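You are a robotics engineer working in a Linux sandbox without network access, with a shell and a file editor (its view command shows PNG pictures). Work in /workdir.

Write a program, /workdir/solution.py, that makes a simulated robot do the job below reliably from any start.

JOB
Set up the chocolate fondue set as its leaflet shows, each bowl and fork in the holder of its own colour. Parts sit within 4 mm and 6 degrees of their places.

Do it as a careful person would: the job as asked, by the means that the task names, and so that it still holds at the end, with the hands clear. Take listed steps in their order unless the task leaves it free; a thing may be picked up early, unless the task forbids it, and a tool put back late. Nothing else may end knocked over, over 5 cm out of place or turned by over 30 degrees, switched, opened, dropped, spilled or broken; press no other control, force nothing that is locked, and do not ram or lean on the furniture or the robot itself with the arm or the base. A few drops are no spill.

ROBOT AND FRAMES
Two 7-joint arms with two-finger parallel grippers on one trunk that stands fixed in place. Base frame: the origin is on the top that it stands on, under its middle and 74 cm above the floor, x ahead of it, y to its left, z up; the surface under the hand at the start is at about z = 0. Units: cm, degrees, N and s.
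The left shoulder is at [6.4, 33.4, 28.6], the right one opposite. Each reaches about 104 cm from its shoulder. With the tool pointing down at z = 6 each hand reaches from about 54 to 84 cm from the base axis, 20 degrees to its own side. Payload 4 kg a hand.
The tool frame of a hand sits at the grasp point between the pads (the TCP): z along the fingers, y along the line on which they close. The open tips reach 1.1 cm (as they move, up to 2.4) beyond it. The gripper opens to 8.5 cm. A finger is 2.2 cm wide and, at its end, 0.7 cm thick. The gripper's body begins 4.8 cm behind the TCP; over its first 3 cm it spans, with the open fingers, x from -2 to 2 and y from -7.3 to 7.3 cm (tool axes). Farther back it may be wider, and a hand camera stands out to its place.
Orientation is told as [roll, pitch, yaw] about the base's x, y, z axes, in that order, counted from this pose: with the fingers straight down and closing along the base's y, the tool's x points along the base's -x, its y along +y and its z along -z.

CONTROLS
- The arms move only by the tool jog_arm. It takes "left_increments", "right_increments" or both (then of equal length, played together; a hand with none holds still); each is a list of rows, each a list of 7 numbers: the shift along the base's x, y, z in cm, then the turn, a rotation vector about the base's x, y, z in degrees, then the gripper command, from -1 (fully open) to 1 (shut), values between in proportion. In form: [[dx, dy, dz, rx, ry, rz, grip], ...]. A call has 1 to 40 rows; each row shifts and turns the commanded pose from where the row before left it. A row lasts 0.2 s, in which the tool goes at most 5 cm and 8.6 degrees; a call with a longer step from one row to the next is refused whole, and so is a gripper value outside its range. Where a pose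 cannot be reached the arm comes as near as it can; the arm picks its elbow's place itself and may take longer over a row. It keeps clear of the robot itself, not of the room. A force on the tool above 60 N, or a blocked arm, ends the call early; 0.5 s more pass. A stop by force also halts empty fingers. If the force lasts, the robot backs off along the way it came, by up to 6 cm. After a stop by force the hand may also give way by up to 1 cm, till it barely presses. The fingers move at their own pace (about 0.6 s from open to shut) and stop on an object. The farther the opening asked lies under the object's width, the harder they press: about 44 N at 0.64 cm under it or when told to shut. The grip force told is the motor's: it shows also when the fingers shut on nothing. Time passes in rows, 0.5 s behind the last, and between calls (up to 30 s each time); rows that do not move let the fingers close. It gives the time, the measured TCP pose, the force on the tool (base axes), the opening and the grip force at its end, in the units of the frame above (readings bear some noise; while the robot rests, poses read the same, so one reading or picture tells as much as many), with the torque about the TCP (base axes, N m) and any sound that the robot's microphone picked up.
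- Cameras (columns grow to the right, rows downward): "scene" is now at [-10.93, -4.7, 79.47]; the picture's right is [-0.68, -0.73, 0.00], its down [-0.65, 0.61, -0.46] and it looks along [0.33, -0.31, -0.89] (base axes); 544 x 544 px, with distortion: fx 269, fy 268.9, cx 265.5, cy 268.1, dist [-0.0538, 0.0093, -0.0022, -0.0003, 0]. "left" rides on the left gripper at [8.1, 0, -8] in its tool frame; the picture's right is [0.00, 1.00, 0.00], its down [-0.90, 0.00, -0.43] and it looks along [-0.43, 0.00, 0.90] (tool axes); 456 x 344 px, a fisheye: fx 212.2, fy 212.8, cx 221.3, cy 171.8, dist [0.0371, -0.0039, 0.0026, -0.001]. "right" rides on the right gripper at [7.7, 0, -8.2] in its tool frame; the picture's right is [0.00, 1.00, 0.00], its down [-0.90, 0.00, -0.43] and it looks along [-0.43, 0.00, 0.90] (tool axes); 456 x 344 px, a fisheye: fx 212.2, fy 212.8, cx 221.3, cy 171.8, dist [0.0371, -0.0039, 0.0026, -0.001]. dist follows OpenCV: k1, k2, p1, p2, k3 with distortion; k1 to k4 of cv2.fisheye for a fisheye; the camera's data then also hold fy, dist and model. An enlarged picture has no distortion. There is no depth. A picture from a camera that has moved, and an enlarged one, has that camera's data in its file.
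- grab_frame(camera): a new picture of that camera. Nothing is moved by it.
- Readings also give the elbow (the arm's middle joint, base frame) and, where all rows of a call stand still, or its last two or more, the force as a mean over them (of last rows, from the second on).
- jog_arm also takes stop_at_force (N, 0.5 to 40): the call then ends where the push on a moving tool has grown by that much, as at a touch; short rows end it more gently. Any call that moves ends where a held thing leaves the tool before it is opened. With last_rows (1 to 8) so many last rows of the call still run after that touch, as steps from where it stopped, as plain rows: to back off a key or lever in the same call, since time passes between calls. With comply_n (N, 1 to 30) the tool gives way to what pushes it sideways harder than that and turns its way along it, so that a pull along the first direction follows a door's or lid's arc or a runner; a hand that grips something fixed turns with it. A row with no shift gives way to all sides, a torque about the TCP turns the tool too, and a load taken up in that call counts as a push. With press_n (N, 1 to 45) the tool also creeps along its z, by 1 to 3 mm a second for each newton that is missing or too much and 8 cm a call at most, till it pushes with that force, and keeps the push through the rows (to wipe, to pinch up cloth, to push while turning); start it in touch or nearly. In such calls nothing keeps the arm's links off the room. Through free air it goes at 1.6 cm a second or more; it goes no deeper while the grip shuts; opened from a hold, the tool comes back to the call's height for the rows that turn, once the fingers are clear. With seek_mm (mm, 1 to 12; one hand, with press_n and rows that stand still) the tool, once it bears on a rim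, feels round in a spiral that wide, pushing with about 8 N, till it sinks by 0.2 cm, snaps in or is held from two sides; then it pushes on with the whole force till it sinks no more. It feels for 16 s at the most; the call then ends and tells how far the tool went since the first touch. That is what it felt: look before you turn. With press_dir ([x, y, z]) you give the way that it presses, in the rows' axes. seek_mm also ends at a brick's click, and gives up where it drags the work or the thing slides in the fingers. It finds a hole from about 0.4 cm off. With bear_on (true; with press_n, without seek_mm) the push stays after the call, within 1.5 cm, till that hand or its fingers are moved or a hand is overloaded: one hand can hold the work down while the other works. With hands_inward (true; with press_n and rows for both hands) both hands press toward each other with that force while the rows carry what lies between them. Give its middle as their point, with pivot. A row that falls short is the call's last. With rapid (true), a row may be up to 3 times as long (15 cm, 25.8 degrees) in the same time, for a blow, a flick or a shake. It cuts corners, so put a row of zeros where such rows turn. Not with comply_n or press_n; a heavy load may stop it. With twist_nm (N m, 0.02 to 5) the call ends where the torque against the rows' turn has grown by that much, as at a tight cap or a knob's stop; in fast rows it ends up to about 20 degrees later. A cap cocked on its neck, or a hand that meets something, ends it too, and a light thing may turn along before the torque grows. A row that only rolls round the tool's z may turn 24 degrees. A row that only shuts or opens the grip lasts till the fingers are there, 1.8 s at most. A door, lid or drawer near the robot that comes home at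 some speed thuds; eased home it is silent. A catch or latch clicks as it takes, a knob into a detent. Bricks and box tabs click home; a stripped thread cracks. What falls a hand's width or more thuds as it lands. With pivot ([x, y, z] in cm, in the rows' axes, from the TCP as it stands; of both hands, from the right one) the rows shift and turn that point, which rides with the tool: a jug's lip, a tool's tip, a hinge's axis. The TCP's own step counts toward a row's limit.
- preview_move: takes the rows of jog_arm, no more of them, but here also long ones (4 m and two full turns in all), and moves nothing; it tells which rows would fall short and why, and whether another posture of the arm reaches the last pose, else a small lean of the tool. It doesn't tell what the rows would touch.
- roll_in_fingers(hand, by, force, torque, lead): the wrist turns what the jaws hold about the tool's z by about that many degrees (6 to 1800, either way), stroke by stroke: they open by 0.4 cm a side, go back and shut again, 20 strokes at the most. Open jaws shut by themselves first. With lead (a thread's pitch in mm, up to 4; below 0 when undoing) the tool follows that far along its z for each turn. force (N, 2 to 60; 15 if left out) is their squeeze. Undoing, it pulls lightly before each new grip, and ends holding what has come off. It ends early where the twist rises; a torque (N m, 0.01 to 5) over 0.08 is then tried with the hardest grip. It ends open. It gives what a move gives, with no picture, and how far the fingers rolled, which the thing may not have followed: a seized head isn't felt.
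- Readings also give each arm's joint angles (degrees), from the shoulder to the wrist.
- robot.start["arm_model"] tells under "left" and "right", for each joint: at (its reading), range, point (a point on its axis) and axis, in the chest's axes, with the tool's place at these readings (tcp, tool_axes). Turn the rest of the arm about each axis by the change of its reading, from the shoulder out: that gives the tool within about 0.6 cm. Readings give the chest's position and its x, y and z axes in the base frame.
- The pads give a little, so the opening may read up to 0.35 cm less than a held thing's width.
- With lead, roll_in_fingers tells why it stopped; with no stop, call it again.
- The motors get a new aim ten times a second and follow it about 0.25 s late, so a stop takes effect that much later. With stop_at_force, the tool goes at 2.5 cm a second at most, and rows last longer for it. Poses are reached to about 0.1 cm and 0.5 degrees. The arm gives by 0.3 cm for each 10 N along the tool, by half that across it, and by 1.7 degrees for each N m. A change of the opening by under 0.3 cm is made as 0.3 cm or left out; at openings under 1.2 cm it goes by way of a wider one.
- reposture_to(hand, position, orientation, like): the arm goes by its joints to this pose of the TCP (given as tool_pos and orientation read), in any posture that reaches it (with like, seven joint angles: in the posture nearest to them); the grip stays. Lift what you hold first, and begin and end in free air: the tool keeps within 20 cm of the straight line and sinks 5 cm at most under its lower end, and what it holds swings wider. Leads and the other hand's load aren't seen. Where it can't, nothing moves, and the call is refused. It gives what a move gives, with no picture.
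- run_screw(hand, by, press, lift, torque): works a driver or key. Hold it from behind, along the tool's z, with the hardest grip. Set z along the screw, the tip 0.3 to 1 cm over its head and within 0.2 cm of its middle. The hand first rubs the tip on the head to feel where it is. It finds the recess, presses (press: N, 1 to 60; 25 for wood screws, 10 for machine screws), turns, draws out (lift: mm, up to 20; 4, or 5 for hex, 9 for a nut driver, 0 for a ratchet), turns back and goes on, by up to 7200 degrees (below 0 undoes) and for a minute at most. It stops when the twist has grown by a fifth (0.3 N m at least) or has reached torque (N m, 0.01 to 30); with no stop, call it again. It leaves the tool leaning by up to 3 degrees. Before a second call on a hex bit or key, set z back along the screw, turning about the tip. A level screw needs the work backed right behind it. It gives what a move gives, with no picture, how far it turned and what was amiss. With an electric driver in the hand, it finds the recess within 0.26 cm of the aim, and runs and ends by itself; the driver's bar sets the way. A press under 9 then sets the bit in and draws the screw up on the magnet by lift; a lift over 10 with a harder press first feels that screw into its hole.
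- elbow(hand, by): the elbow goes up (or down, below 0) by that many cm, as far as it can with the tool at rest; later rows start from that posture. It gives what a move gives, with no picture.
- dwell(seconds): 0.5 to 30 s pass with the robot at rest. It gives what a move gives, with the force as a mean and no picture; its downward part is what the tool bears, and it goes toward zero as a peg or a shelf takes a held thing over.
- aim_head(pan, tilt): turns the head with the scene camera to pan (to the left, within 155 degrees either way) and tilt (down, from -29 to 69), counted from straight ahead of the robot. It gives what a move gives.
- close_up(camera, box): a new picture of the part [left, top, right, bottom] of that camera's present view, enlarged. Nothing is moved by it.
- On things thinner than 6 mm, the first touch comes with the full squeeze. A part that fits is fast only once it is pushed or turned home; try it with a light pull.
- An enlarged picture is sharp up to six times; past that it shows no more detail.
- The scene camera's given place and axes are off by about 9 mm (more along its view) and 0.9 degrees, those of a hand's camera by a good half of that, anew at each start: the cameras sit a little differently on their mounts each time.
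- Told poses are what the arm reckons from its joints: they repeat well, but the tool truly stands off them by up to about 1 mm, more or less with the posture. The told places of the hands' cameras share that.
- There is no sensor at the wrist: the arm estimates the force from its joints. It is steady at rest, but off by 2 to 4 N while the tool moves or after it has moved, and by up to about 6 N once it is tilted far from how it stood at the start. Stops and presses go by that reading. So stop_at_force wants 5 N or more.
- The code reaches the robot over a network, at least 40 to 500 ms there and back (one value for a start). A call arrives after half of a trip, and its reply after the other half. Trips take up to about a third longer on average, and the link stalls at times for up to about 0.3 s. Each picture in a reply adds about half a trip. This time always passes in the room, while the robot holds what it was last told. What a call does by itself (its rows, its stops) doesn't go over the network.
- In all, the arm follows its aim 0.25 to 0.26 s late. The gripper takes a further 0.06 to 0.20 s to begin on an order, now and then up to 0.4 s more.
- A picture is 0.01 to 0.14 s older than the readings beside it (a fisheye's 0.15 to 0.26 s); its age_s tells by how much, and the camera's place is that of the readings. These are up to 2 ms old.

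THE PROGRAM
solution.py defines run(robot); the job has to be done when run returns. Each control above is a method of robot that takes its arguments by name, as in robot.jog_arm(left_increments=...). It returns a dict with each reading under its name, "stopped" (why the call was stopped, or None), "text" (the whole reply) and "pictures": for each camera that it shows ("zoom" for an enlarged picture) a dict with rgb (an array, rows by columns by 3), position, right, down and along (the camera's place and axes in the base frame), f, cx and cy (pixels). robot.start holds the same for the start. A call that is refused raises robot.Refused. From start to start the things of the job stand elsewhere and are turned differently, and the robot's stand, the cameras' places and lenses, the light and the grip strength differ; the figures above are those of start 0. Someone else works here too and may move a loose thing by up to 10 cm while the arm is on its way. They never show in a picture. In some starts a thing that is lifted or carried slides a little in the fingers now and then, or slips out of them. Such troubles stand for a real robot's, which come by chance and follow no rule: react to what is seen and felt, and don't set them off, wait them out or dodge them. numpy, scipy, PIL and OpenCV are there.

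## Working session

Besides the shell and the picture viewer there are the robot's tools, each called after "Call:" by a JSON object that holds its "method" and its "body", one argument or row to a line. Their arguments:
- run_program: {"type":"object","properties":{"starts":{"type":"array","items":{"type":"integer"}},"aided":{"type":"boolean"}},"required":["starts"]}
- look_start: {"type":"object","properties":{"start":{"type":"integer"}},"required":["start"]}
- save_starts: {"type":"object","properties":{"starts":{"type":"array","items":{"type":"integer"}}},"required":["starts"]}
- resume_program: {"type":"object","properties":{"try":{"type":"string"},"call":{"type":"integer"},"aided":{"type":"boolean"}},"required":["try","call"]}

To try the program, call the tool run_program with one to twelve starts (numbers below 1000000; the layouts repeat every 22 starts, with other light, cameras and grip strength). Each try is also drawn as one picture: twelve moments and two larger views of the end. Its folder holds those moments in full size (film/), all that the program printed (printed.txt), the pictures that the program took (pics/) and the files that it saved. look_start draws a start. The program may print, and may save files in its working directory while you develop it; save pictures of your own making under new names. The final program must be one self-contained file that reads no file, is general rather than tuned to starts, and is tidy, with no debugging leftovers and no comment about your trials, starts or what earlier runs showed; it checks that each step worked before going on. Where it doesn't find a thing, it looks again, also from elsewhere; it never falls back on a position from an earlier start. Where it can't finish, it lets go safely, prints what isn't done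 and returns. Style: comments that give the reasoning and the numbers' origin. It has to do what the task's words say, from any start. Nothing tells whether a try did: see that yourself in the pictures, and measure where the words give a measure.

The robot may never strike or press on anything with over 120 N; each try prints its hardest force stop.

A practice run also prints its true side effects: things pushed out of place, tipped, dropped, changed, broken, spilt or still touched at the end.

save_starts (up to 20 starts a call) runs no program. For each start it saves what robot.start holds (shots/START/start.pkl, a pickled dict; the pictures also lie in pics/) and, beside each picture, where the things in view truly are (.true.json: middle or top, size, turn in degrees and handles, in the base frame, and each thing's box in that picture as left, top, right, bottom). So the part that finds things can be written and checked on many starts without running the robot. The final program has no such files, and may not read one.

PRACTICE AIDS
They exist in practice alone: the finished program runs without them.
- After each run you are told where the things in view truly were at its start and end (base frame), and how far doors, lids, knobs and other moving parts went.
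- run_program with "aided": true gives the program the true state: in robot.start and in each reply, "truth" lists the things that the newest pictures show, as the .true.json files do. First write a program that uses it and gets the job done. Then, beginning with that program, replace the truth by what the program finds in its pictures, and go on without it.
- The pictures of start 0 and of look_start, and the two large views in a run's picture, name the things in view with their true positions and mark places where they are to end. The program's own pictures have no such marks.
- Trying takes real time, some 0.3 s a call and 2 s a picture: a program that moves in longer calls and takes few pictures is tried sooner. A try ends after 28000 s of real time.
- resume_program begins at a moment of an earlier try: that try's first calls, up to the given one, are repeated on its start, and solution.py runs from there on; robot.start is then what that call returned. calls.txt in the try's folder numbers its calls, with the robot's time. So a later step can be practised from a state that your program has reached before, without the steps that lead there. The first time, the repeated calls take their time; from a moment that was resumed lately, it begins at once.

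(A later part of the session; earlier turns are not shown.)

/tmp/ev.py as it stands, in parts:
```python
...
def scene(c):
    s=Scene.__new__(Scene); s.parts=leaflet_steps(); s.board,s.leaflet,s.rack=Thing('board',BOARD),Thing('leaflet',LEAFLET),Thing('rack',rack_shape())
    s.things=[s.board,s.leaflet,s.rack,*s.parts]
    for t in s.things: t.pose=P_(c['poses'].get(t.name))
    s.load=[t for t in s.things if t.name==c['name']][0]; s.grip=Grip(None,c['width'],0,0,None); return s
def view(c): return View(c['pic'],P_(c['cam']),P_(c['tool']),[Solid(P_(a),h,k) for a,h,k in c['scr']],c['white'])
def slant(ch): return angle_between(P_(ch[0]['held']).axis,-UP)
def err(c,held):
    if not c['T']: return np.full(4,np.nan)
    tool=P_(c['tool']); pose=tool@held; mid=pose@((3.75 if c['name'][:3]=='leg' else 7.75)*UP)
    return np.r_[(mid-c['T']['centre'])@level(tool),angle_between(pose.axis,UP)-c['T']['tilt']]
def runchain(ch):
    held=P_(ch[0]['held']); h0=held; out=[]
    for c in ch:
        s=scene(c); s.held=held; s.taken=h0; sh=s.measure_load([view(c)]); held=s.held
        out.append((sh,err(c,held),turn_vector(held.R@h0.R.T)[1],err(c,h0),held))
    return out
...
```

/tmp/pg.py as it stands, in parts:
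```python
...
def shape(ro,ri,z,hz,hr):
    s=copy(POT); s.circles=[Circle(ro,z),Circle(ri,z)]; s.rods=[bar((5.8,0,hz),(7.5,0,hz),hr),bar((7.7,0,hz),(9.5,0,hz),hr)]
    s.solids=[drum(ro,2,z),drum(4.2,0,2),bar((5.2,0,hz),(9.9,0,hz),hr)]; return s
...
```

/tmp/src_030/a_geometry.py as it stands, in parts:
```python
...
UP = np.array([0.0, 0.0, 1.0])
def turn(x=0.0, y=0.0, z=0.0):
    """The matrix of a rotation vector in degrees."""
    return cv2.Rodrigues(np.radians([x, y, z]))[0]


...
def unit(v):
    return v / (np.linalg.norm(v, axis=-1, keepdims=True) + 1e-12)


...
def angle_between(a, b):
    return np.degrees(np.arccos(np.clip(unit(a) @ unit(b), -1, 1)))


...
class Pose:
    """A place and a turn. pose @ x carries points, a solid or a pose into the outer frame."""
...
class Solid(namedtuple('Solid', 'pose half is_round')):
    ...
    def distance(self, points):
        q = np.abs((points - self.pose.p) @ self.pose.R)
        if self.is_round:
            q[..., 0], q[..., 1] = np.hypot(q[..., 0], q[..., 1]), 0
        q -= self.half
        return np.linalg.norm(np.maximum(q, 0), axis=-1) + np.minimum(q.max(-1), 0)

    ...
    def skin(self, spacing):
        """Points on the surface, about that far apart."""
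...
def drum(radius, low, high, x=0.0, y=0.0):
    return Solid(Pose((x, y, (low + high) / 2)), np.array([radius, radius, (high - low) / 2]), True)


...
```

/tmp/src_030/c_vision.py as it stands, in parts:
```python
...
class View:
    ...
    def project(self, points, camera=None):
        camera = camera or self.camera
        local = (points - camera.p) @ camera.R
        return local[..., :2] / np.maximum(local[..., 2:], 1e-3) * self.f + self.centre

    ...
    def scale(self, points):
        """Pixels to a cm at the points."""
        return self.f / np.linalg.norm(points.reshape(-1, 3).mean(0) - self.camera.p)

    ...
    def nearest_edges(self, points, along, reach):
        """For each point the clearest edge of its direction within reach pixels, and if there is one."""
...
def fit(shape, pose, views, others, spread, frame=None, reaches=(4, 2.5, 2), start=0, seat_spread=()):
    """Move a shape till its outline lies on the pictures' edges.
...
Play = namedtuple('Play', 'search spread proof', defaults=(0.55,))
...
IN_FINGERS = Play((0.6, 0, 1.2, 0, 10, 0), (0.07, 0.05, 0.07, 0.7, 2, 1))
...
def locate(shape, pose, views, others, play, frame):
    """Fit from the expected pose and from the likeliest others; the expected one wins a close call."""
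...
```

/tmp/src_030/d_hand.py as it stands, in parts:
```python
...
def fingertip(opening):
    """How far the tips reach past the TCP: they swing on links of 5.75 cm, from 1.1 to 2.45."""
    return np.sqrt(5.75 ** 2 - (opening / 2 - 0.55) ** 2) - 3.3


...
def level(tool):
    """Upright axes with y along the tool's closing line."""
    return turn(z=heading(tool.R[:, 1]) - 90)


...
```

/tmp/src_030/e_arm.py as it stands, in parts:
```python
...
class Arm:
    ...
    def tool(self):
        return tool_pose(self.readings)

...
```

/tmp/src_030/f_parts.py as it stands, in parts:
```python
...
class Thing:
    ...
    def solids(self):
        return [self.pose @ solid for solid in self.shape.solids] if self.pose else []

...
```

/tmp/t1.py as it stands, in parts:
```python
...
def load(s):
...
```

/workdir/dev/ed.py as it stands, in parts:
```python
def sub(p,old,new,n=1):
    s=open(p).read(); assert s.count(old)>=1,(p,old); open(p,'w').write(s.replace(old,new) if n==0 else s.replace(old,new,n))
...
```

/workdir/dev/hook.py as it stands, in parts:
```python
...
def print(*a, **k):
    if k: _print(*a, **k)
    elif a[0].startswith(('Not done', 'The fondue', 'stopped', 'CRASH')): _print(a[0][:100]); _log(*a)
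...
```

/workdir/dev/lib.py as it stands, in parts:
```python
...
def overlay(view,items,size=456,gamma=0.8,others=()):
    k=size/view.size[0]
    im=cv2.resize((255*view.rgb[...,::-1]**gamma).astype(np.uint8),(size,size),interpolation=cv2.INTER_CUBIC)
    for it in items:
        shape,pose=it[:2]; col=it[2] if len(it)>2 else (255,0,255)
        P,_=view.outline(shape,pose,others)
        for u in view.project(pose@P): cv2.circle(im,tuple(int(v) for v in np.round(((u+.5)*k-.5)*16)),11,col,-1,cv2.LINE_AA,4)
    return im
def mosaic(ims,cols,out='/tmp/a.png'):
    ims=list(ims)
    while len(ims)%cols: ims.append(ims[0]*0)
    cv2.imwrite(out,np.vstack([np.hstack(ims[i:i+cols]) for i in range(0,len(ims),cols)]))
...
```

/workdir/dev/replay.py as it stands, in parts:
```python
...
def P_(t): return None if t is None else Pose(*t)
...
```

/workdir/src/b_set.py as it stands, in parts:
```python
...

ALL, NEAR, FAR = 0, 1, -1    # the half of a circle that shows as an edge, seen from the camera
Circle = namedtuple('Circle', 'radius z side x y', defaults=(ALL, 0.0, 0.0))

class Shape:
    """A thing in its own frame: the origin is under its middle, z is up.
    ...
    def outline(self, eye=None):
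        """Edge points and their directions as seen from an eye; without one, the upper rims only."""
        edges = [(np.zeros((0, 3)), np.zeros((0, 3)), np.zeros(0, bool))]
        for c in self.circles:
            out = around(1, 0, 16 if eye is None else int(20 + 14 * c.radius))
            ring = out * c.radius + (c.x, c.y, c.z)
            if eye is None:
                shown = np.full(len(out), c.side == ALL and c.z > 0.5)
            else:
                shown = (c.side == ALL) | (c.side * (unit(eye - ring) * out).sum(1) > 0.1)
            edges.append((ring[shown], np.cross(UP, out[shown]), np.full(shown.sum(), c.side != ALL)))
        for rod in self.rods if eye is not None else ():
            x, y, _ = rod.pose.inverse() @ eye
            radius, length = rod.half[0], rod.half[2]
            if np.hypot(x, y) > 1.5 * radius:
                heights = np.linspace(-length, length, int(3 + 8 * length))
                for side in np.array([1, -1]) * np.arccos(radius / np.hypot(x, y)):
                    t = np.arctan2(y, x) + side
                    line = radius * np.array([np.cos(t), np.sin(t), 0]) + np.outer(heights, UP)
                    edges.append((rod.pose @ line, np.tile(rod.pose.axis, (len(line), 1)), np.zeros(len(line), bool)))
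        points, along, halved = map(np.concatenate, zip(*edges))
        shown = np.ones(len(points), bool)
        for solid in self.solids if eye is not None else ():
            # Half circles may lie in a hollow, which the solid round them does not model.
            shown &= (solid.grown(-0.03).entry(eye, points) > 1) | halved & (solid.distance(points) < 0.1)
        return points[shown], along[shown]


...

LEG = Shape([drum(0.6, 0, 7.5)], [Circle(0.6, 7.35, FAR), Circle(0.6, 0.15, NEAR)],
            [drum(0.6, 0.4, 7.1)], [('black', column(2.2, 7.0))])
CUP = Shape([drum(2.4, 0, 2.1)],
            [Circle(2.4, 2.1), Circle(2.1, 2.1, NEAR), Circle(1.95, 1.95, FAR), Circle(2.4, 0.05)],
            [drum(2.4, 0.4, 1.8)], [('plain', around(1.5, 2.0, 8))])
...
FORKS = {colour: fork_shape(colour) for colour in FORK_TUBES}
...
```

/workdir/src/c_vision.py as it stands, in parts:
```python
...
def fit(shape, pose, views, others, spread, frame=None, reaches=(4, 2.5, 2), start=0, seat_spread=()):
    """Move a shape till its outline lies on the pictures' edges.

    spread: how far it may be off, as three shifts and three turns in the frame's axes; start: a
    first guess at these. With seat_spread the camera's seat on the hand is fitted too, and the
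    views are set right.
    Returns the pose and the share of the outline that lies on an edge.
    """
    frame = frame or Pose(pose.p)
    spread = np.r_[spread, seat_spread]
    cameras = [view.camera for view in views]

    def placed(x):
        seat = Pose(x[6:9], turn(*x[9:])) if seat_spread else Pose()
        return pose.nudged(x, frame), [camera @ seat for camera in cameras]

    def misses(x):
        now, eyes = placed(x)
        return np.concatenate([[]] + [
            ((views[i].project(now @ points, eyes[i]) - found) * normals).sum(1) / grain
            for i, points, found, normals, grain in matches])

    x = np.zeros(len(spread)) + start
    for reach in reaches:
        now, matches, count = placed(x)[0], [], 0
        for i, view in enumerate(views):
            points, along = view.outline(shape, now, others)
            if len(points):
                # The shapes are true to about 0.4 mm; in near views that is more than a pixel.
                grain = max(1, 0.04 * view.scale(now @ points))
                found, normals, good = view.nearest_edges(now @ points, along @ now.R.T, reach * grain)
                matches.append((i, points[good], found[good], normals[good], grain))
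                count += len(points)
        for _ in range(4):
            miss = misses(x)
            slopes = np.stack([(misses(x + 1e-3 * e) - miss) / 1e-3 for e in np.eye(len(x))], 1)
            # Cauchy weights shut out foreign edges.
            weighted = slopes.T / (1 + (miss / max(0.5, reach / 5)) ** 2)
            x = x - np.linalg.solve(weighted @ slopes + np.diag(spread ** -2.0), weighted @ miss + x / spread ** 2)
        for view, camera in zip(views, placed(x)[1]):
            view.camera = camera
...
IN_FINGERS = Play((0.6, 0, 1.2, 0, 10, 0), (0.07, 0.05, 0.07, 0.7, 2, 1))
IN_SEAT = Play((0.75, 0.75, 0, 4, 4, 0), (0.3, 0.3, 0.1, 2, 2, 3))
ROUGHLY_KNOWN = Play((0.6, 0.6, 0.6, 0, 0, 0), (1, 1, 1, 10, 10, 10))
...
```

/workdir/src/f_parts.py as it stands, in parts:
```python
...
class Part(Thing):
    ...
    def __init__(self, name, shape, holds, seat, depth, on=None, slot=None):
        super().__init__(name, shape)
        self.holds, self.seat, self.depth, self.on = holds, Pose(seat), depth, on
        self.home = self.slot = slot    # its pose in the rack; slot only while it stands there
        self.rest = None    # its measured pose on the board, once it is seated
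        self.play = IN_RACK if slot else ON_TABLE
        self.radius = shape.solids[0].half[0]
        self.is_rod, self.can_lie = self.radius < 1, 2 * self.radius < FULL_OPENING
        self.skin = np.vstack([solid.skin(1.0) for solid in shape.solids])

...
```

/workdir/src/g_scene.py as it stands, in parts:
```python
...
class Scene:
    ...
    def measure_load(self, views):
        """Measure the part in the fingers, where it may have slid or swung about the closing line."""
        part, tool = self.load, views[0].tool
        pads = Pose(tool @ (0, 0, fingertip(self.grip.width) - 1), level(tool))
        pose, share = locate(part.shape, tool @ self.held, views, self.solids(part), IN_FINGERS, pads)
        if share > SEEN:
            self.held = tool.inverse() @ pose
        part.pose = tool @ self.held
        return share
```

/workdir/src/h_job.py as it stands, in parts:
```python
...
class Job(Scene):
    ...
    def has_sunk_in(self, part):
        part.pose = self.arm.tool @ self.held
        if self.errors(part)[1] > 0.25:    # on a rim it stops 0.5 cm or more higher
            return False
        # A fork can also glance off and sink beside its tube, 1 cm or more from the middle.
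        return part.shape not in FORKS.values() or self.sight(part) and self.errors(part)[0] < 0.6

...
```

```bash
cd /workdir; cat > /tmp/v1.py <<'E'
import sys;sys.path.insert(0,'/tmp')
from ev import *
want=[int(x) for x in sys.argv[1:]]
ims=[]
for ch in D:
    if ch[0]['n'] in want and (slant(ch)>40 or ch[0]['run']>='026'):
        c=ch[0]; s=scene(c); v=view(c); o=runchain(ch[:1])
        ims.append(overlay(v,[(s.load.shape,v.tool@P_(c['held']),(0,255,0)),(s.load.shape,v.tool@o[0][4],(255,0,255))],size=680))
mosaic(ims,2)
E
python3 /tmp/v1.py 1158 1328 1124 256
```

```text
(no output)
```

View /tmp/a.png

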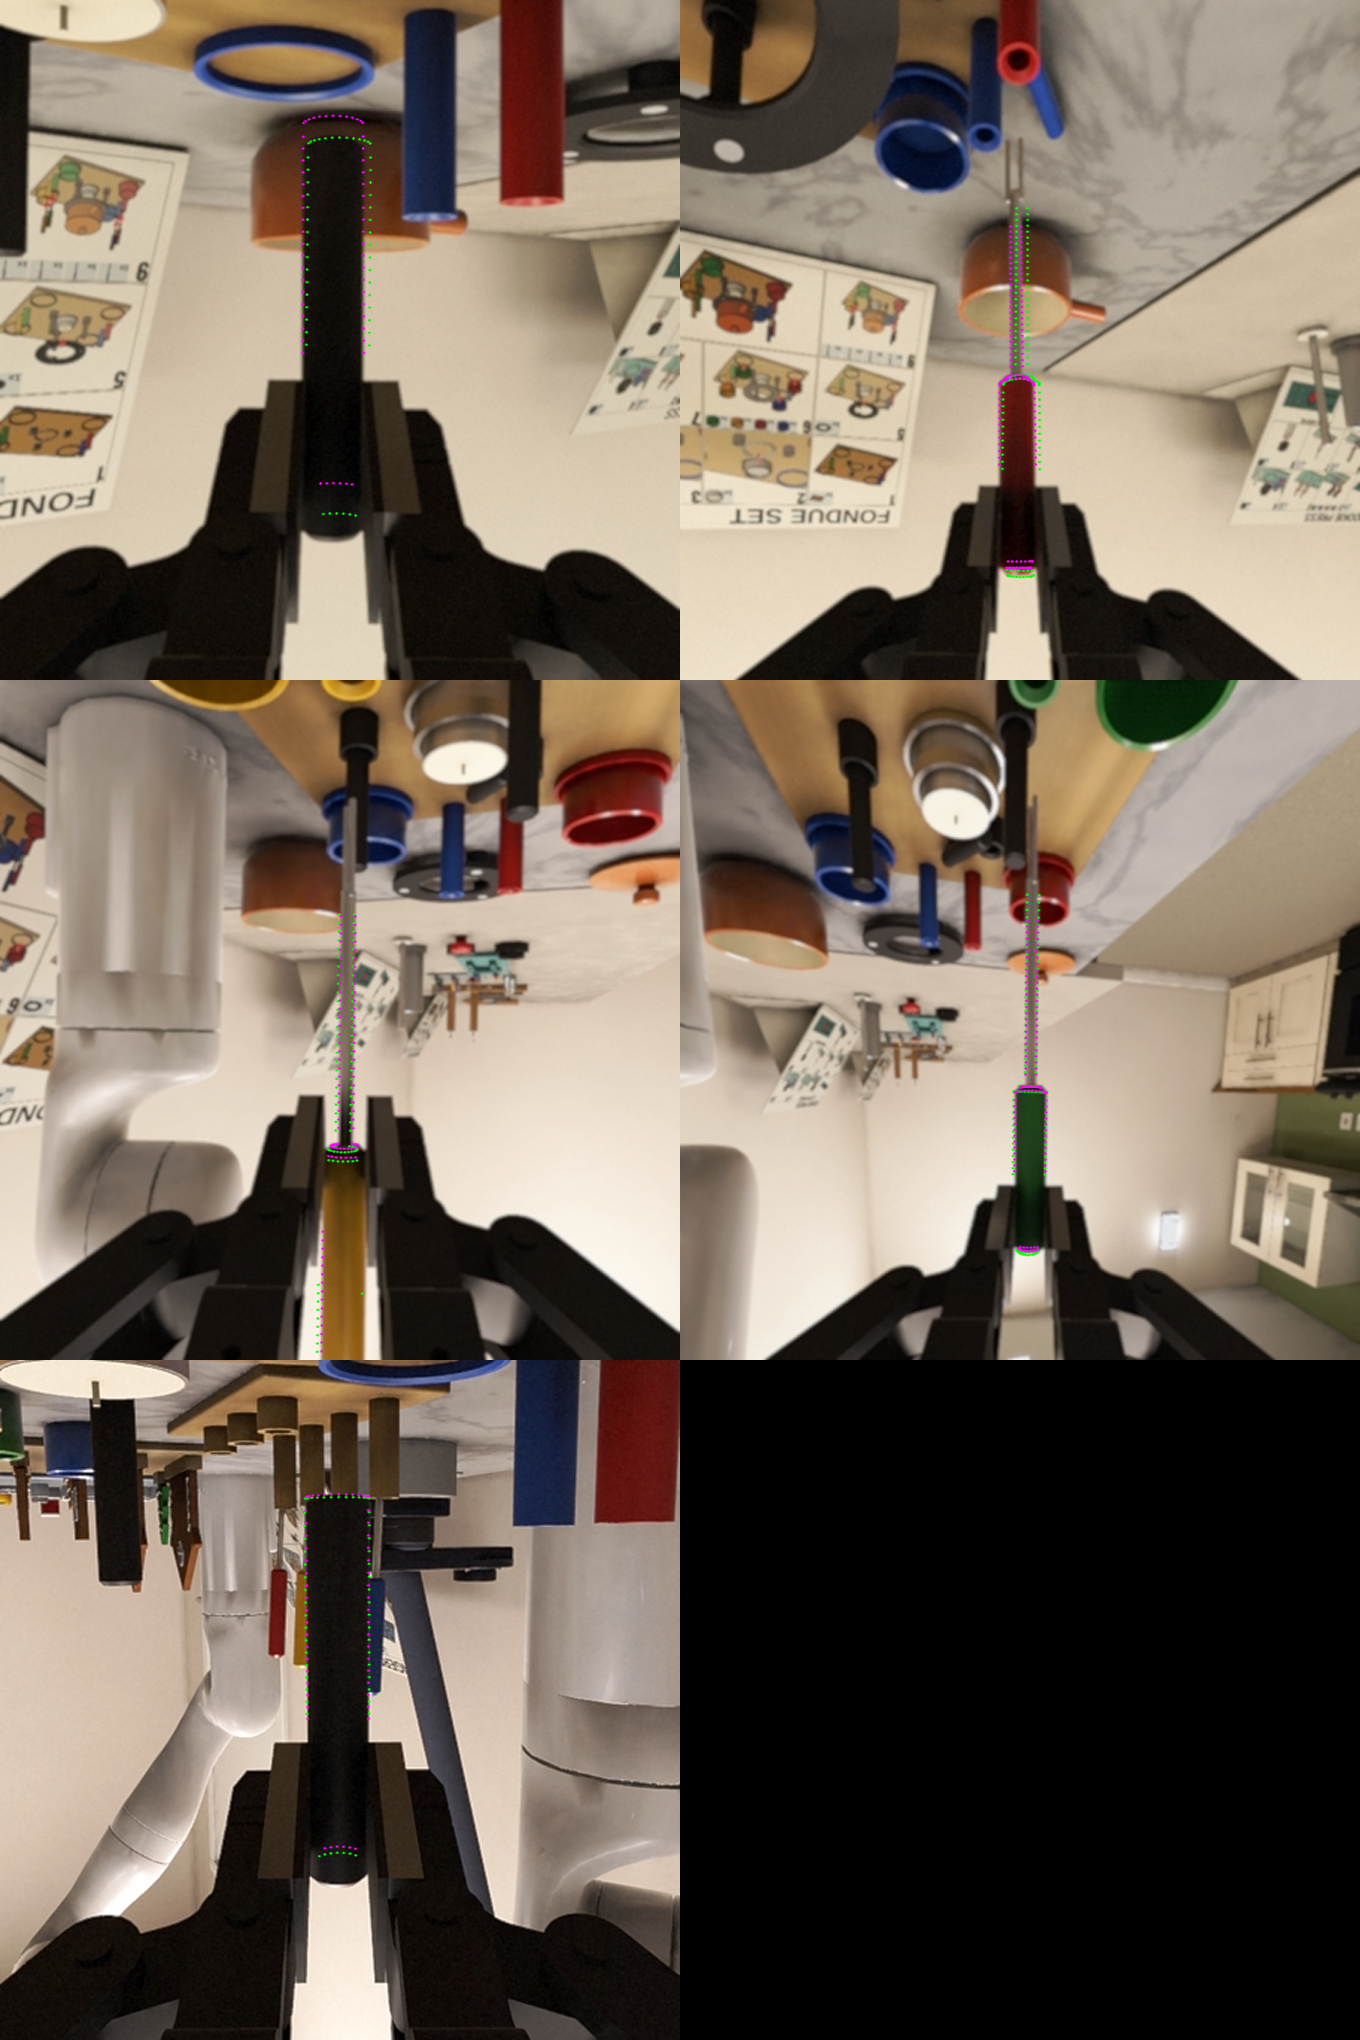

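```bash
cd /workdir; cp -r src /tmp/src_pre031; cat dev/ed.py; cat > /tmp/bias.py <<'E'
import sys;sys.path.insert(0,'/tmp')
from ev import *
# width bias of handle / shaft at the grasp-derived pose (good priors only), and natural slides
for ch in D:
    c=ch[0]; e=err(c,P_(c['held']))
    if slant(ch)<40:
        if np.nanmax(abs(e[[0,2]]))>0.27: print('slide',c['run'],c['n'],c['name'],'sl%.0f'%slant(ch),e)
        continue
    if not abs(e[0])<0.2: continue
    s=scene(c); v=view(c); shape=s.load.shape; tool=v.tool
    pads=Pose(tool@(0,0,fingertip(c['width'])-1),level(tool))
    pose,_=fit(shape,tool@P_(c['held']),[v],s.solids(s.load),(0.001,0.1,0.1,1,0.001,1),pads,reaches=(8,4,3))
    P,A=v.outline(shape,pose,s.solids(s.load)); W=pose@P
    f,n,g=v.nearest_edges(W,A@pose.R.T,4); px=v.project(W)
    out=np.sign(((px-v.project(pose@shape.solids[0].pose.p))*n).sum(1)); m=((f-px)*n).sum(1)*out
    r=np.hypot(P[:,0],P[:,1]); side=abs(A[:,2])>.9
    def st(k):
        k=k&g
        if k.sum()<4: return '   -  '
        a,b=k&(P[:,1]*0+out>0),k&(out<0)
        return '%+.2f'%((np.median(m[a])+np.median(m[b]))/2 if a.any() and b.any() else np.median(m[k]))
    print(c['run'][:3],c['run'][9:],c['n'],c['name'],'sl%.0f'%slant(ch),'scale %.0f'%v.scale(W),'handle',st(side&(r>.5)),'shaft',st(side&(r<.3)),'low',st(~side&(P[:,2]<(12 if shape is not LEG else 3))),'top',st(~side&(P[:,2]>(12 if shape is not LEG else 3))))
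E
python3 /tmp/bias.py
```

```text
def sub(p,old,new,n=1):
    s=open(p).read(); assert s.count(old)>=1,(p,old); open(p,'w').write(s.replace(old,new) if n==0 else s.replace(old,new,n))
def cut(p,a,b,new):
    s=open(p).read(); i=s.index(a); j=s.index(b,i) if b else len(s); open(p,'w').write(s[:i]+new+s[j:])
A,B,C,D,E,F,G,J=['/workdir/src/'+n+'.py' for n in 'a_geometry b_set c_vision d_hand e_arm f_parts g_scene h_job'.split()]
H='/workdir/dev/hook.py'
015 2 459 leg 3 sl73 scale 35 handle -0.02 shaft    -   low +0.07 top -0.14
015 7 544 leg 3 sl68 scale 34 handle -0.31 shaft    -   low +0.06 top    -  
015 7 1267 red fork sl80 scale 19 handle -0.44 shaft -0.25 low -0.04 top -0.13
017 11 352 red fork sl82 scale 21 handle -0.24 shaft -0.01 low -0.22 top -0.31
019 12 470 red fork sl54 scale 19 handle -0.33 shaft -0.32 low -0.03 top -2.02
019 12 556 yellow fork sl54 scale 19 handle -0.61 shaft +0.05 low -0.67 top -1.46
019 7 517 red fork sl55 scale 19 handle -0.50 shaft +0.26 low -0.36 top -0.06
019 7 613 yellow fork sl56 scale 19 handle -0.48 shaft -0.27 low +0.12 top -1.60
slide 023_start23 110 leg 2 sl19 [ 0.37  0.06 -0.09 -2.69]
023 23 446 yellow fork sl56 scale 19 handle -1.12 shaft +0.34 low +0.69 top +0.08
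025 15 168 leg 2 sl63 scale 35 handle -0.33 shaft    -   low +0.16 top    -  
slide 026_start24 79 leg 1 sl25 [ 0.39 -0.03 -0.05 -1.83]
slide 026_start24 104 leg 2 sl26 [ 0.4  -0.03  0.   -0.52]
slide 026_start24 130 leg 3 sl24 [ 0.42 -0.05 -0.08 -1.67]
slide 026_start25 81 leg 1 sl25 [ 0.36  0.02 -0.15 -1.95]
slide 026_start25 114 leg 2 sl26 [ 0.37  0.06  0.   -0.77]
slide 026_start25 140 leg 3 sl20 [ 0.41 -0.02 -0.07 -0.62]
slide 028_start39 103 leg 2 sl20 [0.27 0.05 0.01 0.35]
slide 030_start24 108 leg 1 sl25 [ 0.39 -0.04 -0.09 -0.79]
slide 030_start24 161 leg 2 sl24 [ 0.5  -0.01 -0.1  -1.62]
030 24 256 leg 3 sl63 scale 35 handle -1.14 shaft    -   low +0.17 top    -  
030 24 1158 red fork sl54 scale 20 handle -1.15 shaft -0.43 low -1.23 top -0.21
030 24 1264 red fork sl54 scale 20 handle -1.04 shaft -0.47 low -0.64 top -0.34
030 24 1452 yellow fork sl54 scale 20 handle -0.12 shaft -1.03 low -1.90 top -0.20
slide 030_start27 122 leg 1 sl15 [ 0.36 -0.03 -0.16 -0.61]
030 27 275 leg 3 sl63 scale 35 handle -1.32 shaft    -   low +0.11 top    -  
030 27 1124 yellow fork sl64 scale 24 handle -0.06 shaft -0.50 low -0.33 top    -  
030 27 1328 green fork sl72 scale 18 handle -0.94 shaft -0.63 low -0.46 top -1.44
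030 27 1458 green fork sl72 scale 18 handle -1.09 shaft -0.27 low -0.13 top -1.84
030 33 146 leg 1 sl72 scale 36 handle -0.44 shaft    -   low +0.07 top    -  
030 33 800 red fork sl54 scale 20 handle -0.43 shaft -0.20 low -0.08 top -1.93
030 33 890 yellow fork sl54 scale 20 handle -0.59 shaft -0.04 low -1.17 top -1.66
030 38 179 leg 1 sl63 scale 34 handle -0.39 shaft    -   low -0.01 top    -  
030 38 522 leg 3 sl72 scale 35 handle -0.38 shaft    -   low -0.00 top    -  
030 38 1042 red fork sl72 scale 18 handle -0.38 shaft -0.07 low -0.43 top -0.27
030 38 1186 yellow fork sl72 scale 18 handle +0.20 shaft -0.04 low +0.01 top -0.12
```

```bash
cd /workdir; grep -n "outline(" src/*.py dev/*.py; sed -n 1,185p src/a_geometry.py | grep -nE "def |class " 
```

```text
src/b_set.py:19:    def outline(self, eye=None):
src/c_vision.py:74:    def outline(self, shape, pose, others):
src/c_vision.py:76:        points, along = shape.outline(pose.inverse() @ self.camera.p)
src/c_vision.py:153:            points, along = view.outline(shape, now, others)
src/c_vision.py:191:        points, along = shape.outline(pose.inverse() @ view.camera.p)
src/c_vision.py:238:    rim, along = mark.outline()
dev/ba2.py:4:def outline(p,c):
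dev/hook.py:46:            P, _ = v.outline(thing.shape, thing.pose, job.solids(thing))
dev/lib.py:12:        P,_=view.outline(shape,pose,others)
28:def turn(x=0.0, y=0.0, z=0.0):
33:def turn_vector(R):
37:def ramp(value, low, high):
41:def span(half, step):
45:def grid(*axes):
51:def cheapest(*options):
56:def unit(v):
60:def heading(v):
64:def angle_between(a, b):
68:def wrap(degrees):
72:def swing(a, b):
78:def around(radius, z, count, x=0.0, y=0.0, first=0.0):
83:class Pose:
86:    def __init__(self, p=(0, 0, 0), R=np.eye(3)):
89:    def __matmul__(self, other):
96:    def inverse(self):
99:    def shifted(self, by):
102:    def nudged(self, step, frame):
107:    def axis(self):
111:def between(a, b, share):
116:def spun(degrees):
120:class Solid(namedtuple('Solid', 'pose half is_round')):
123:    def distance(self, points):
130:    def entry(self, eye, points):
141:    def grown(self, by):
144:    def skin(self, spacing):
156:def drum(radius, low, high, x=0.0, y=0.0):
160:def block(xs, ys, zs):
165:def bar(a, b, half_x, half_y=None):
172:def gaps(points, solids, enough):
```

```bash
cd /workdir; python3 - <<'E'
import sys;sys.path.insert(0,'dev')
from ed import *
sub(B,"""ALL, NEAR, FAR = 0, 1, -1    # the half of a circle that shows as an edge, seen from the camera
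""","""# The half of a circle that shows as an edge. TOP and FOOT: the half that bounds a rod's end against the background.
ALL, NEAR, FAR, TOP, FOOT = 0, 1, -1, -2, 2
""")
sub(B,"""                shown = (c.side == ALL) | (c.side * (unit(eye - ring) * out).sum(1) > 0.1)
""","""                side = c.side * np.sign(eye[2] - c.z) / 2 if c.side in (TOP, FOOT) else c.side
                shown = (side == ALL) | (side * (unit(eye - ring) * out).sum(1) > 0.1)
""")
sub(B,"""                    edges.append((rod.pose @ line, np.tile(rod.pose.axis, (len(line), 1)), np.zeros(len(line), bool)))
""","""                    along = np.tile(np.sign(side) * rod.pose.axis, (len(line), 1))
                    edges.append((rod.pose @ line, along, np.zeros(len(line), bool)))
""")
sub(B,"[Circle(0.6, 7.35, FAR), Circle(0.6, 0.15, NEAR)]","[Circle(0.6, 7.35, TOP), Circle(0.6, 0.15, FOOT)]")
sub(C,"""    spread = np.r_[spread, seat_spread]
""","""    # A dark rod looks up to a pixel thinner on each side, which would pass for distance. So
    # the last unknowns are how much each of a thin shape's rods seems to swell.
    girths = [rod.half[0] for rod in shape.rods if shape.solids[0].half[0] < 1]
    spread = np.r_[spread, seat_spread, np.ones(len(girths))]
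""")
sub(C,"turn(*x[9:]))","turn(*x[9:12]))")
sub(C,"""        return np.concatenate([[]] + [
            ((views[i].project(now @ points, eyes[i]) - found) * normals).sum(1) / grain
            for i, points, found, normals, grain in matches])

    x = np.zeros(len(spread)) + start
""","""        swells = x[len(x) - len(girths):]
        return np.concatenate([[]] + [
            (((views[i].project(now @ points, eyes[i]) - found) * normals).sum(1) + sides @ swells) / grain
            for i, points, found, normals, sides, grain in matches])

    x = np.zeros(len(spread))
    x[:6] = start
""")
sub(C,"""                matches.append((i, points[good], found[good], normals[good], grain))
""","""                sides = abs(along[:, 2:]) * np.isclose(np.hypot(points[:, :1], points[:, 1:2]), girths)
                matches.append((i, points[good], found[good], normals[good], sides[good], grain))
""")
E
sed -n 96,108p src/a_geometry.py
python3 /tmp/ev.py 40 100 0.25 & python3 /tmp/ev.py 0 40 0.2 > /tmp/o2.txt; wait; cat /tmp/o2.txt
```

```text
    def inverse(self):
        return Pose(-self.p @ self.R, self.R.T)

    def shifted(self, by):
        return Pose(self.p + by, self.R)

    def nudged(self, step, frame):
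        """Shifted by step[:3] and turned by step[3:], along and about the axes of a frame."""
        return frame @ Pose(step[:3], turn(*step[3:6])) @ frame.inverse() @ self

    @property
    def axis(self):
        return self.R[:, 2]
015 2 942 red fork sl76 prior [-0.27 -0.01] | 0.82:-0.28,-0.01(+0) 0.82:-0.10,-0.07(-1) 0.75:-0.18,-0.08(+0) 0.76:-0.17,-0.07(+0) 0.75:-0.20,-0.05(+1)
019 12 470 red fork sl54 prior [-0.03 -0.01] | 0.84:-0.03,-0.03(-0) 0.83:+0.66,-0.23(-6)
024 13 366 leg 2 sl57 prior [-0.33 -0.22] | 0.55:-0.34,-0.24(+0) 0.92:-0.31,-0.21(+1) 0.93:-0.35,-0.21(+0) 0.85:-0.33,-0.15(+0) 0.85:-0.36,-0.19(+0) 0.88:-0.36,-0.19(-0)
025 13 167 leg 2 sl72 prior [-0.22 -0.25] | 0.89:-0.27,-0.25(+0)
025 15 168 leg 2 sl63 prior [-0.05 -0.07] | 0.90:-0.52,-0.13(+2)
025 16 198 leg 2 sl56 prior [-0.79  0.01] | 0.98:-0.49,-0.20(-2)
030 24 256 leg 3 sl63 prior [-0.08 -0.11] | 0.80:+0.09,-0.55(+0) 0.87:-0.50,-0.06(+2) 0.90:-0.33,-0.03(-1) 0.90:-0.34,-0.03(-1) 0.85:-0.33,-0.04(-1) 0.90:-0.37,+0.02(-1)
030 24 1158 red fork sl54 prior [-0.05  0.  ] | 0.73:+0.76,-0.17(-6) 0.76:+0.76,-0.22(-6) 0.74:+0.75,-0.17(-6) 0.76:+0.75,-0.14(-6) 0.68:+0.77,-0.19(-6) 0.68:+0.74,-0.21(-6)
030 24 1264 red fork sl54 prior [0.04 0.1 ] | 0.77:+0.80,-0.10(-5) 0.84:+0.79,-0.22(-5) 0.79:+0.77,-0.18(-5)
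030 24 1452 yellow fork sl54 prior [-0.08  0.04] | 0.62:+0.74,-0.15(-6) 0.73:+0.66,-0.24(-6) 0.72:+0.70,-0.23(-6)
030 27 275 leg 3 sl63 prior [-0.03 -0.2 ] | 0.82:-0.09,-0.17(+0) 0.86:-0.32,-0.11(+1) 0.82:-0.36,-0.11(+1) 0.80:-0.29,-0.09(+1) 0.76:-0.26,-0.09(+1) 0.78:-0.36,-0.14(+1)
030 27 1124 yellow fork sl64 prior [0.13 0.04] | 0.81:+0.25,-0.02(-2) 0.86:+0.28,+0.02(-2) 0.87:+0.32,-0.00(-2) 0.79:+0.29,-0.01(-1) 0.81:+0.33,-0.10(-2)
030 27 1328 green fork sl72 prior [-0.01 -0.13] | 0.69:+0.21,-0.14(-0) 0.68:+0.12,-0.14(+0) 0.68:-0.20,-1.00(+3) 0.73:+0.21,-0.14(+0) 0.65:+0.18,-0.09(+0) 0.69:-0.07,-1.01(+3)
030 33 256 leg 3 sl72 prior [-0.23 -0.18] | 0.85:-0.35,-0.21(-2) 0.85:-0.31,-0.23(-2) 0.89:-0.22,-0.26(-2)
030 33 890 yellow fork sl54 prior [-0.09 -0.08] | 0.84:-0.05,-0.13(-0) 0.84:+0.52,-0.28(-5) 0.83:+0.62,-0.32(-5) 0.81:+0.58,-0.25(-4)
030 38 179 leg 1 sl63 prior [-0.12 -0.24] | 0.88:-0.29,-0.20(-1) 0.87:-0.22,-0.13(-1) 0.90:-0.28,-0.17(-3) 0.90:-0.22,-0.20(-3) 0.81:-0.26,-0.13(-3) 0.88:-0.24,-0.19(-3)
030 38 522 leg 3 sl72 prior [-0.05 -0.11] | 0.91:-0.30,-0.20(-1)
leg  41 mean [ -0.3    0.    -0.17 -19.31   0.87] sd [ 0.1   0.07  0.1  51.06  0.07] max [  0.52   0.21   0.55 179.97   0.98] minshare 0.55
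fork 67 mean [ 0.23 -0.01 -0.16 -0.41  0.74] sd [0.33 0.07 0.21 2.46 0.07] max [0.89 0.21 1.16 5.87 0.87] minshare 0.60
015 2 288 leg 2 sl24 prior [-0.21  0.04] | 1.00:-0.26,+0.09(+2)
017 10 80 leg 1 sl29 prior [-0.1   0.04] | 1.00:-0.22,+0.06(+3)
017 10 124 leg 3 sl14 prior [-0.13 -0.01] | 0.93:-0.22,+0.00(+2)
023 13 184 leg 2 sl19 prior [-0.01  0.04] | 1.00:-0.17,+0.07(+3) 0.98:-0.22,+0.09(+3)
024 15 136 leg 1 sl29 prior [-0.06 -0.01] | 0.98:-0.22,+0.08(+3) 1.00:-0.20,+0.02(+3)
025 15 80 leg 1 sl28 prior [0.01 0.06] | 0.98:-0.23,+0.14(+3) 1.00:-0.18,+0.13(+4)
026 25 81 leg 1 sl25 prior [ 0.36 -0.15] | 0.92:+0.35,-0.50(-0) 0.98:+0.12,+0.08(+4) 0.98:+0.07,+0.07(+4)
030 24 108 leg 1 sl25 prior [ 0.39 -0.09] | 0.96:+0.43,-0.64(-1) 0.94:+0.43,-0.55(-1) 0.92:+0.50,-0.66(-1) 1.00:+0.15,+0.03(+4) 0.96:+0.16,+0.02(+4) 0.98:+0.17,-0.00(+4)
030 24 161 leg 2 sl24 prior [ 0.5 -0.1] | 0.96:+0.43,-0.62(+1) 0.98:+0.22,-0.03(+6) 1.00:+0.14,+0.01(+6)
030 27 122 leg 1 sl15 prior [ 0.36 -0.16] | 0.98:+0.26,-0.17(+3) 0.91:+0.24,-0.16(+2)
leg  198 mean [-0.03 -0.01  0.02  0.34  0.98] sd [0.12 0.05 0.11 1.35 0.03] max [0.5  0.13 0.66 3.77 1.  ] minshare 0.85
fork 234 mean [-0.02 -0.02 -0.04  0.17  0.85] sd [0.07 0.05 0.05 0.27 0.05] max [0.15 0.16 0.16 0.88 0.95] minshare 0.63
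```

```bash
cd /workdir; cat > /tmp/v2.py <<'E'
import sys;sys.path.insert(0,'/tmp')
from ev import *
want=[int(x) for x in sys.argv[1:]]
ims=[]
for ch in D:
    if ch[0]['n'] in want and slant(ch)>40:
        c=ch[0]; s=scene(c); v=view(c); shape=s.load.shape; tool=v.tool
        pads=Pose(tool@(0,0,fingertip(c['width'])-1),level(tool))
        pose,_=fit(shape,tool@P_(c['held']),[v],s.solids(s.load),(0.001,0.1,0.1,1,0.001,1),pads,reaches=(8,4,3))
        P,_=v.outline(shape,pose,[])
        for z in ((7.4,0.1) if shape is LEG else (15.4,9.3)):
            m=np.round(v.project(pose@(z*UP))).astype(int); h=28; k=6
            im=cv2.copyMakeBorder((255*v.rgb[...,::-1]**.6).astype(np.uint8),h,h,h,h,cv2.BORDER_CONSTANT)[m[1]:m[1]+2*h,m[0]:m[0]+2*h]
            im=cv2.resize(im,None,fx=k,fy=k,interpolation=cv2.INTER_CUBIC)
            for u in v.project(pose@P): cv2.circle(im,tuple(int(x) for x in np.round(((u-m+h+.5)*k-.5)*16)),20,(0,255,0),-1,cv2.LINE_AA,4)
            ims.append(im)
mosaic(ims,4)
E
python3 /tmp/v2.py 470 890 1158 1328 1042 522
```

```text
(no output)
```

View /tmp/a.png

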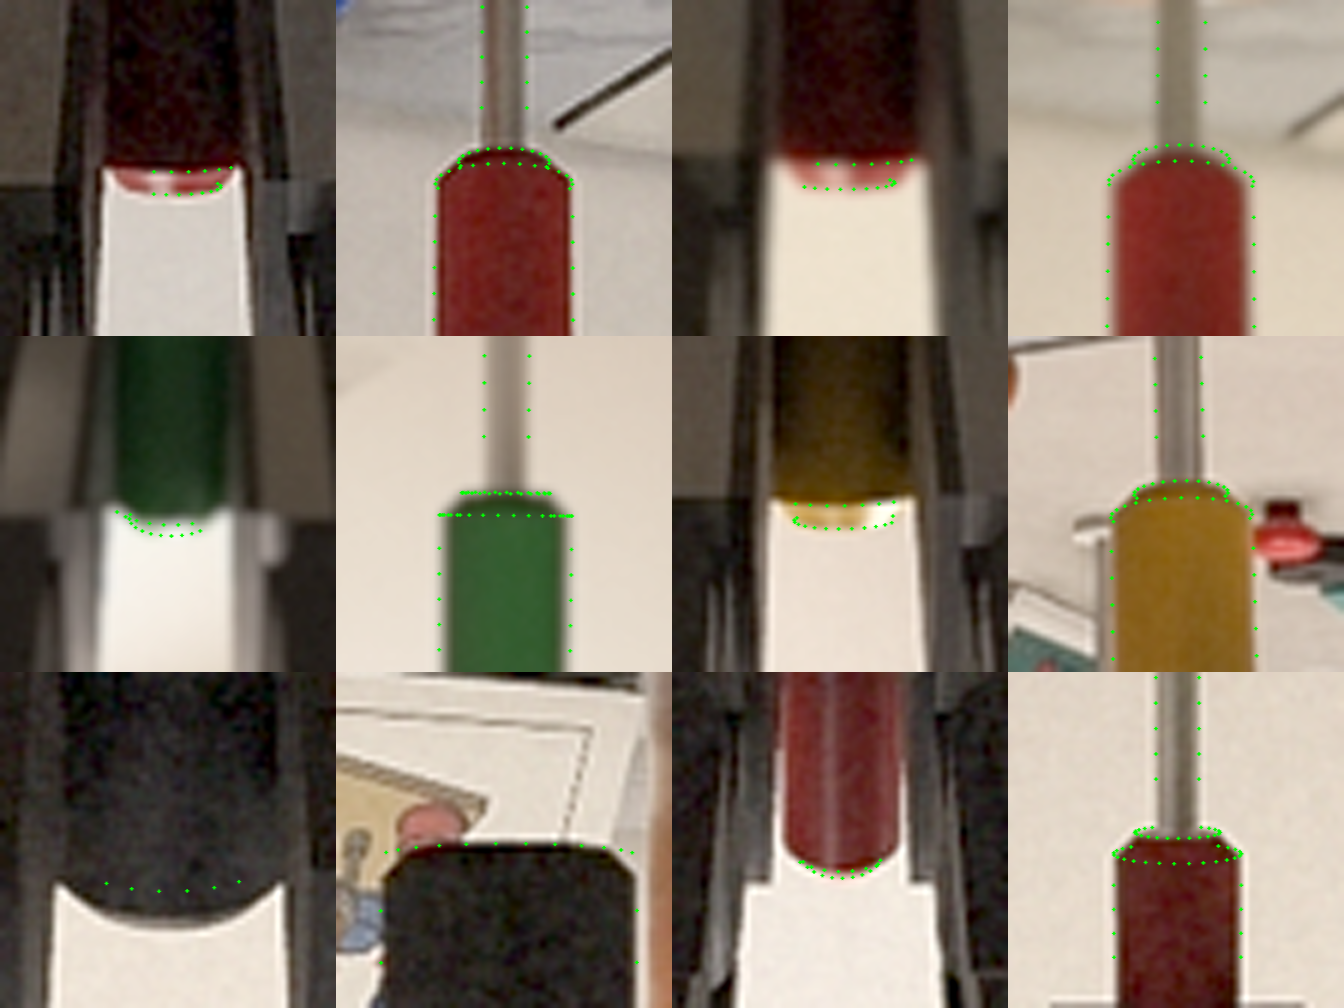

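```bash
cd /workdir; python3 - <<'E'
import sys;sys.path.insert(0,'dev')
from ed import *
sub(B,"""# The half of a circle that shows as an edge. TOP and FOOT: the half that bounds a rod's end against the background.
ALL, NEAR, FAR, TOP, FOOT = 0, 1, -1, -2, 2
""","""# The side of a circle that shows as an edge, seen from the camera. On a black thing only the contour
# shows: its side is a pair, the slopes of the two faces that meet there, of which just one is seen.
ALL, NEAR, FAR = 0, 1, -1
""")
sub(B,"""            else:
                side = c.side * np.sign(eye[2] - c.z) / 2 if c.side in (TOP, FOOT) else c.side
                shown = (side == ALL) | (side * (unit(eye - ring) * out).sum(1) > 0.1)
""","""            elif c.side in (ALL, NEAR, FAR):
                shown = (c.side == ALL) | (c.side * (unit(eye - ring) * out).sum(1) > 0.1)
            else:
                normals = [np.cos(slope) * out + np.sin(slope) * UP for slope in np.radians(c.side)]
                shown = ((eye - ring) * normals).sum(2).prod(0) < 0
""")
sub(B,"""LEG = Shape([drum(0.6, 0, 7.5)], [Circle(0.6, 7.35, TOP), Circle(0.6, 0.15, FOOT)],
""","""LEG = Shape([drum(0.6, 0, 7.5)],
            [Circle(0.45, 7.5, (45, 90)), Circle(0.6, 7.35, (0, 45)),
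             Circle(0.6, 0.15, (0, -45)), Circle(0.45, 0, (-45, -90))],
""")
sub(C,"""IN_SEAT = Play(""","""# Seen from the side, a fork's swing about the closing line shows less than blur does, so it is left as taken.
BROADSIDE = Play((0, 0, 1.2, 0, 0, 0), (0.01, 0.05, 0.1, 0.7, 0.01, 1))
IN_SEAT = Play(""")
sub(G,"""        pose, share = locate(part.shape, tool @ self.held, views, self.solids(part), IN_FINGERS, pads)
""","""        play = BROADSIDE if part.is_fork and angle_between(self.held.axis, -UP) > 47 else IN_FINGERS
        pose, share = locate(part.shape, tool @ self.held, views, self.solids(part), play, pads)
""")
sub(F,"""        self.skin = np.vstack([solid.skin(1.0)""","""        self.is_fork = shape in FORKS.values()
        self.skin = np.vstack([solid.skin(1.0)""")
sub(J,"return part.shape not in FORKS.values() or","return not part.is_fork or")
E
python3 /tmp/ev.py 40 100 0.2 & python3 /tmp/ev.py 0 40 0.2 > /tmp/o2.txt; wait; cat /tmp/o2.txt
```

```text
015 2 942 red fork sl76 prior [-0.27 -0.01] | 0.81:-0.27,-0.02(-0) 0.84:-0.18,-0.07(-0) 0.76:-0.19,-0.08(+0) 0.76:-0.16,-0.07(+0) 0.74:-0.16,-0.05(+0)
024 13 366 leg 2 sl57 prior [-0.33 -0.22] | 0.56:-0.23,-0.23(-1) 0.96:-0.17,-0.19(-1) 0.93:-0.09,-0.27(-3) 0.96:-0.07,-0.23(-2) 0.95:-0.09,-0.27(-2) 0.93:-0.09,-0.27(-3)
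025 16 198 leg 2 sl56 prior [-0.79  0.01] | 0.81:-0.77,+0.04(-0)
030 24 1158 red fork sl54 prior [-0.05  0.  ] | 0.58:-0.05,-0.06(-0) 0.67:-0.02,-0.04(-0) 0.69:-0.04,+0.01(-0) 0.66:-0.06,+0.01(-0) 0.62:+0.01,-0.04(-0) 0.72:-0.00,-0.06(-0)
030 27 1328 green fork sl72 prior [-0.01 -0.13] | 0.62:-0.01,-0.14(-0) 0.64:-0.02,-0.12(-0) 0.59:-0.03,-0.12(-0) 0.69:-0.04,-0.15(-0) 0.63:-0.04,-0.08(-0) 0.65:-0.00,-1.00(-0)
leg  41 mean [ -0.02   0.    -0.16 -20.02   0.92] sd [ 0.15  0.07  0.1  51.02  0.08] max [  0.77   0.21   0.35 179.31   1.  ] minshare 0.56
fork 67 mean [-0.01 -0.01 -0.09 -0.34  0.71] sd [0.12 0.07 0.12 0.81 0.08] max [0.27 0.21 1.   2.72 0.85] minshare 0.48
015 2 288 leg 2 sl24 prior [-0.21  0.04] | 1.00:-0.24,+0.00(+0)
017 10 124 leg 3 sl14 prior [-0.13 -0.01] | 1.00:-0.22,-0.03(+2)
026 24 104 leg 2 sl26 prior [0.4 0. ] | 1.00:+0.20,-0.06(+4) 1.00:+0.23,-0.06(+4)
026 25 114 leg 2 sl26 prior [0.37 0.  ] | 0.98:+0.20,-0.06(+3) 0.98:+0.24,-0.01(+3)
026 25 140 leg 3 sl20 prior [ 0.41 -0.07] | 0.98:+0.24,-0.13(+3) 0.94:+0.21,-0.05(+3)
028 39 78 leg 1 sl25 prior [0.2  0.05] | 0.98:+0.09,-0.02(+2) 0.98:+0.22,-0.05(+2)
030 24 108 leg 1 sl25 prior [ 0.39 -0.09] | 1.00:+0.23,-0.17(+3) 0.98:+0.25,-0.08(+3) 0.98:+0.31,-0.18(+3) 1.00:+0.25,-0.10(+3) 1.00:+0.28,-0.11(+3) 0.98:+0.29,-0.13(+3)
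030 24 161 leg 2 sl24 prior [ 0.5 -0.1] | 1.00:+0.23,-0.15(+5) 1.00:+0.30,-0.15(+5) 1.00:+0.24,-0.11(+5)
030 27 122 leg 1 sl15 prior [ 0.36 -0.16] | 0.98:+0.26,-0.23(+2) 0.93:+0.24,-0.21(+2)
leg  198 mean [-0.01 -0.01 -0.04  0.11  0.99] sd [0.12 0.05 0.05 0.91 0.02] max [0.31 0.13 0.23 3.14 1.  ] minshare 0.85
fork 234 mean [-0.02 -0.02 -0.04  0.17  0.85] sd [0.07 0.05 0.05 0.27 0.05] max [0.15 0.16 0.16 0.88 0.95] minshare 0.63
```

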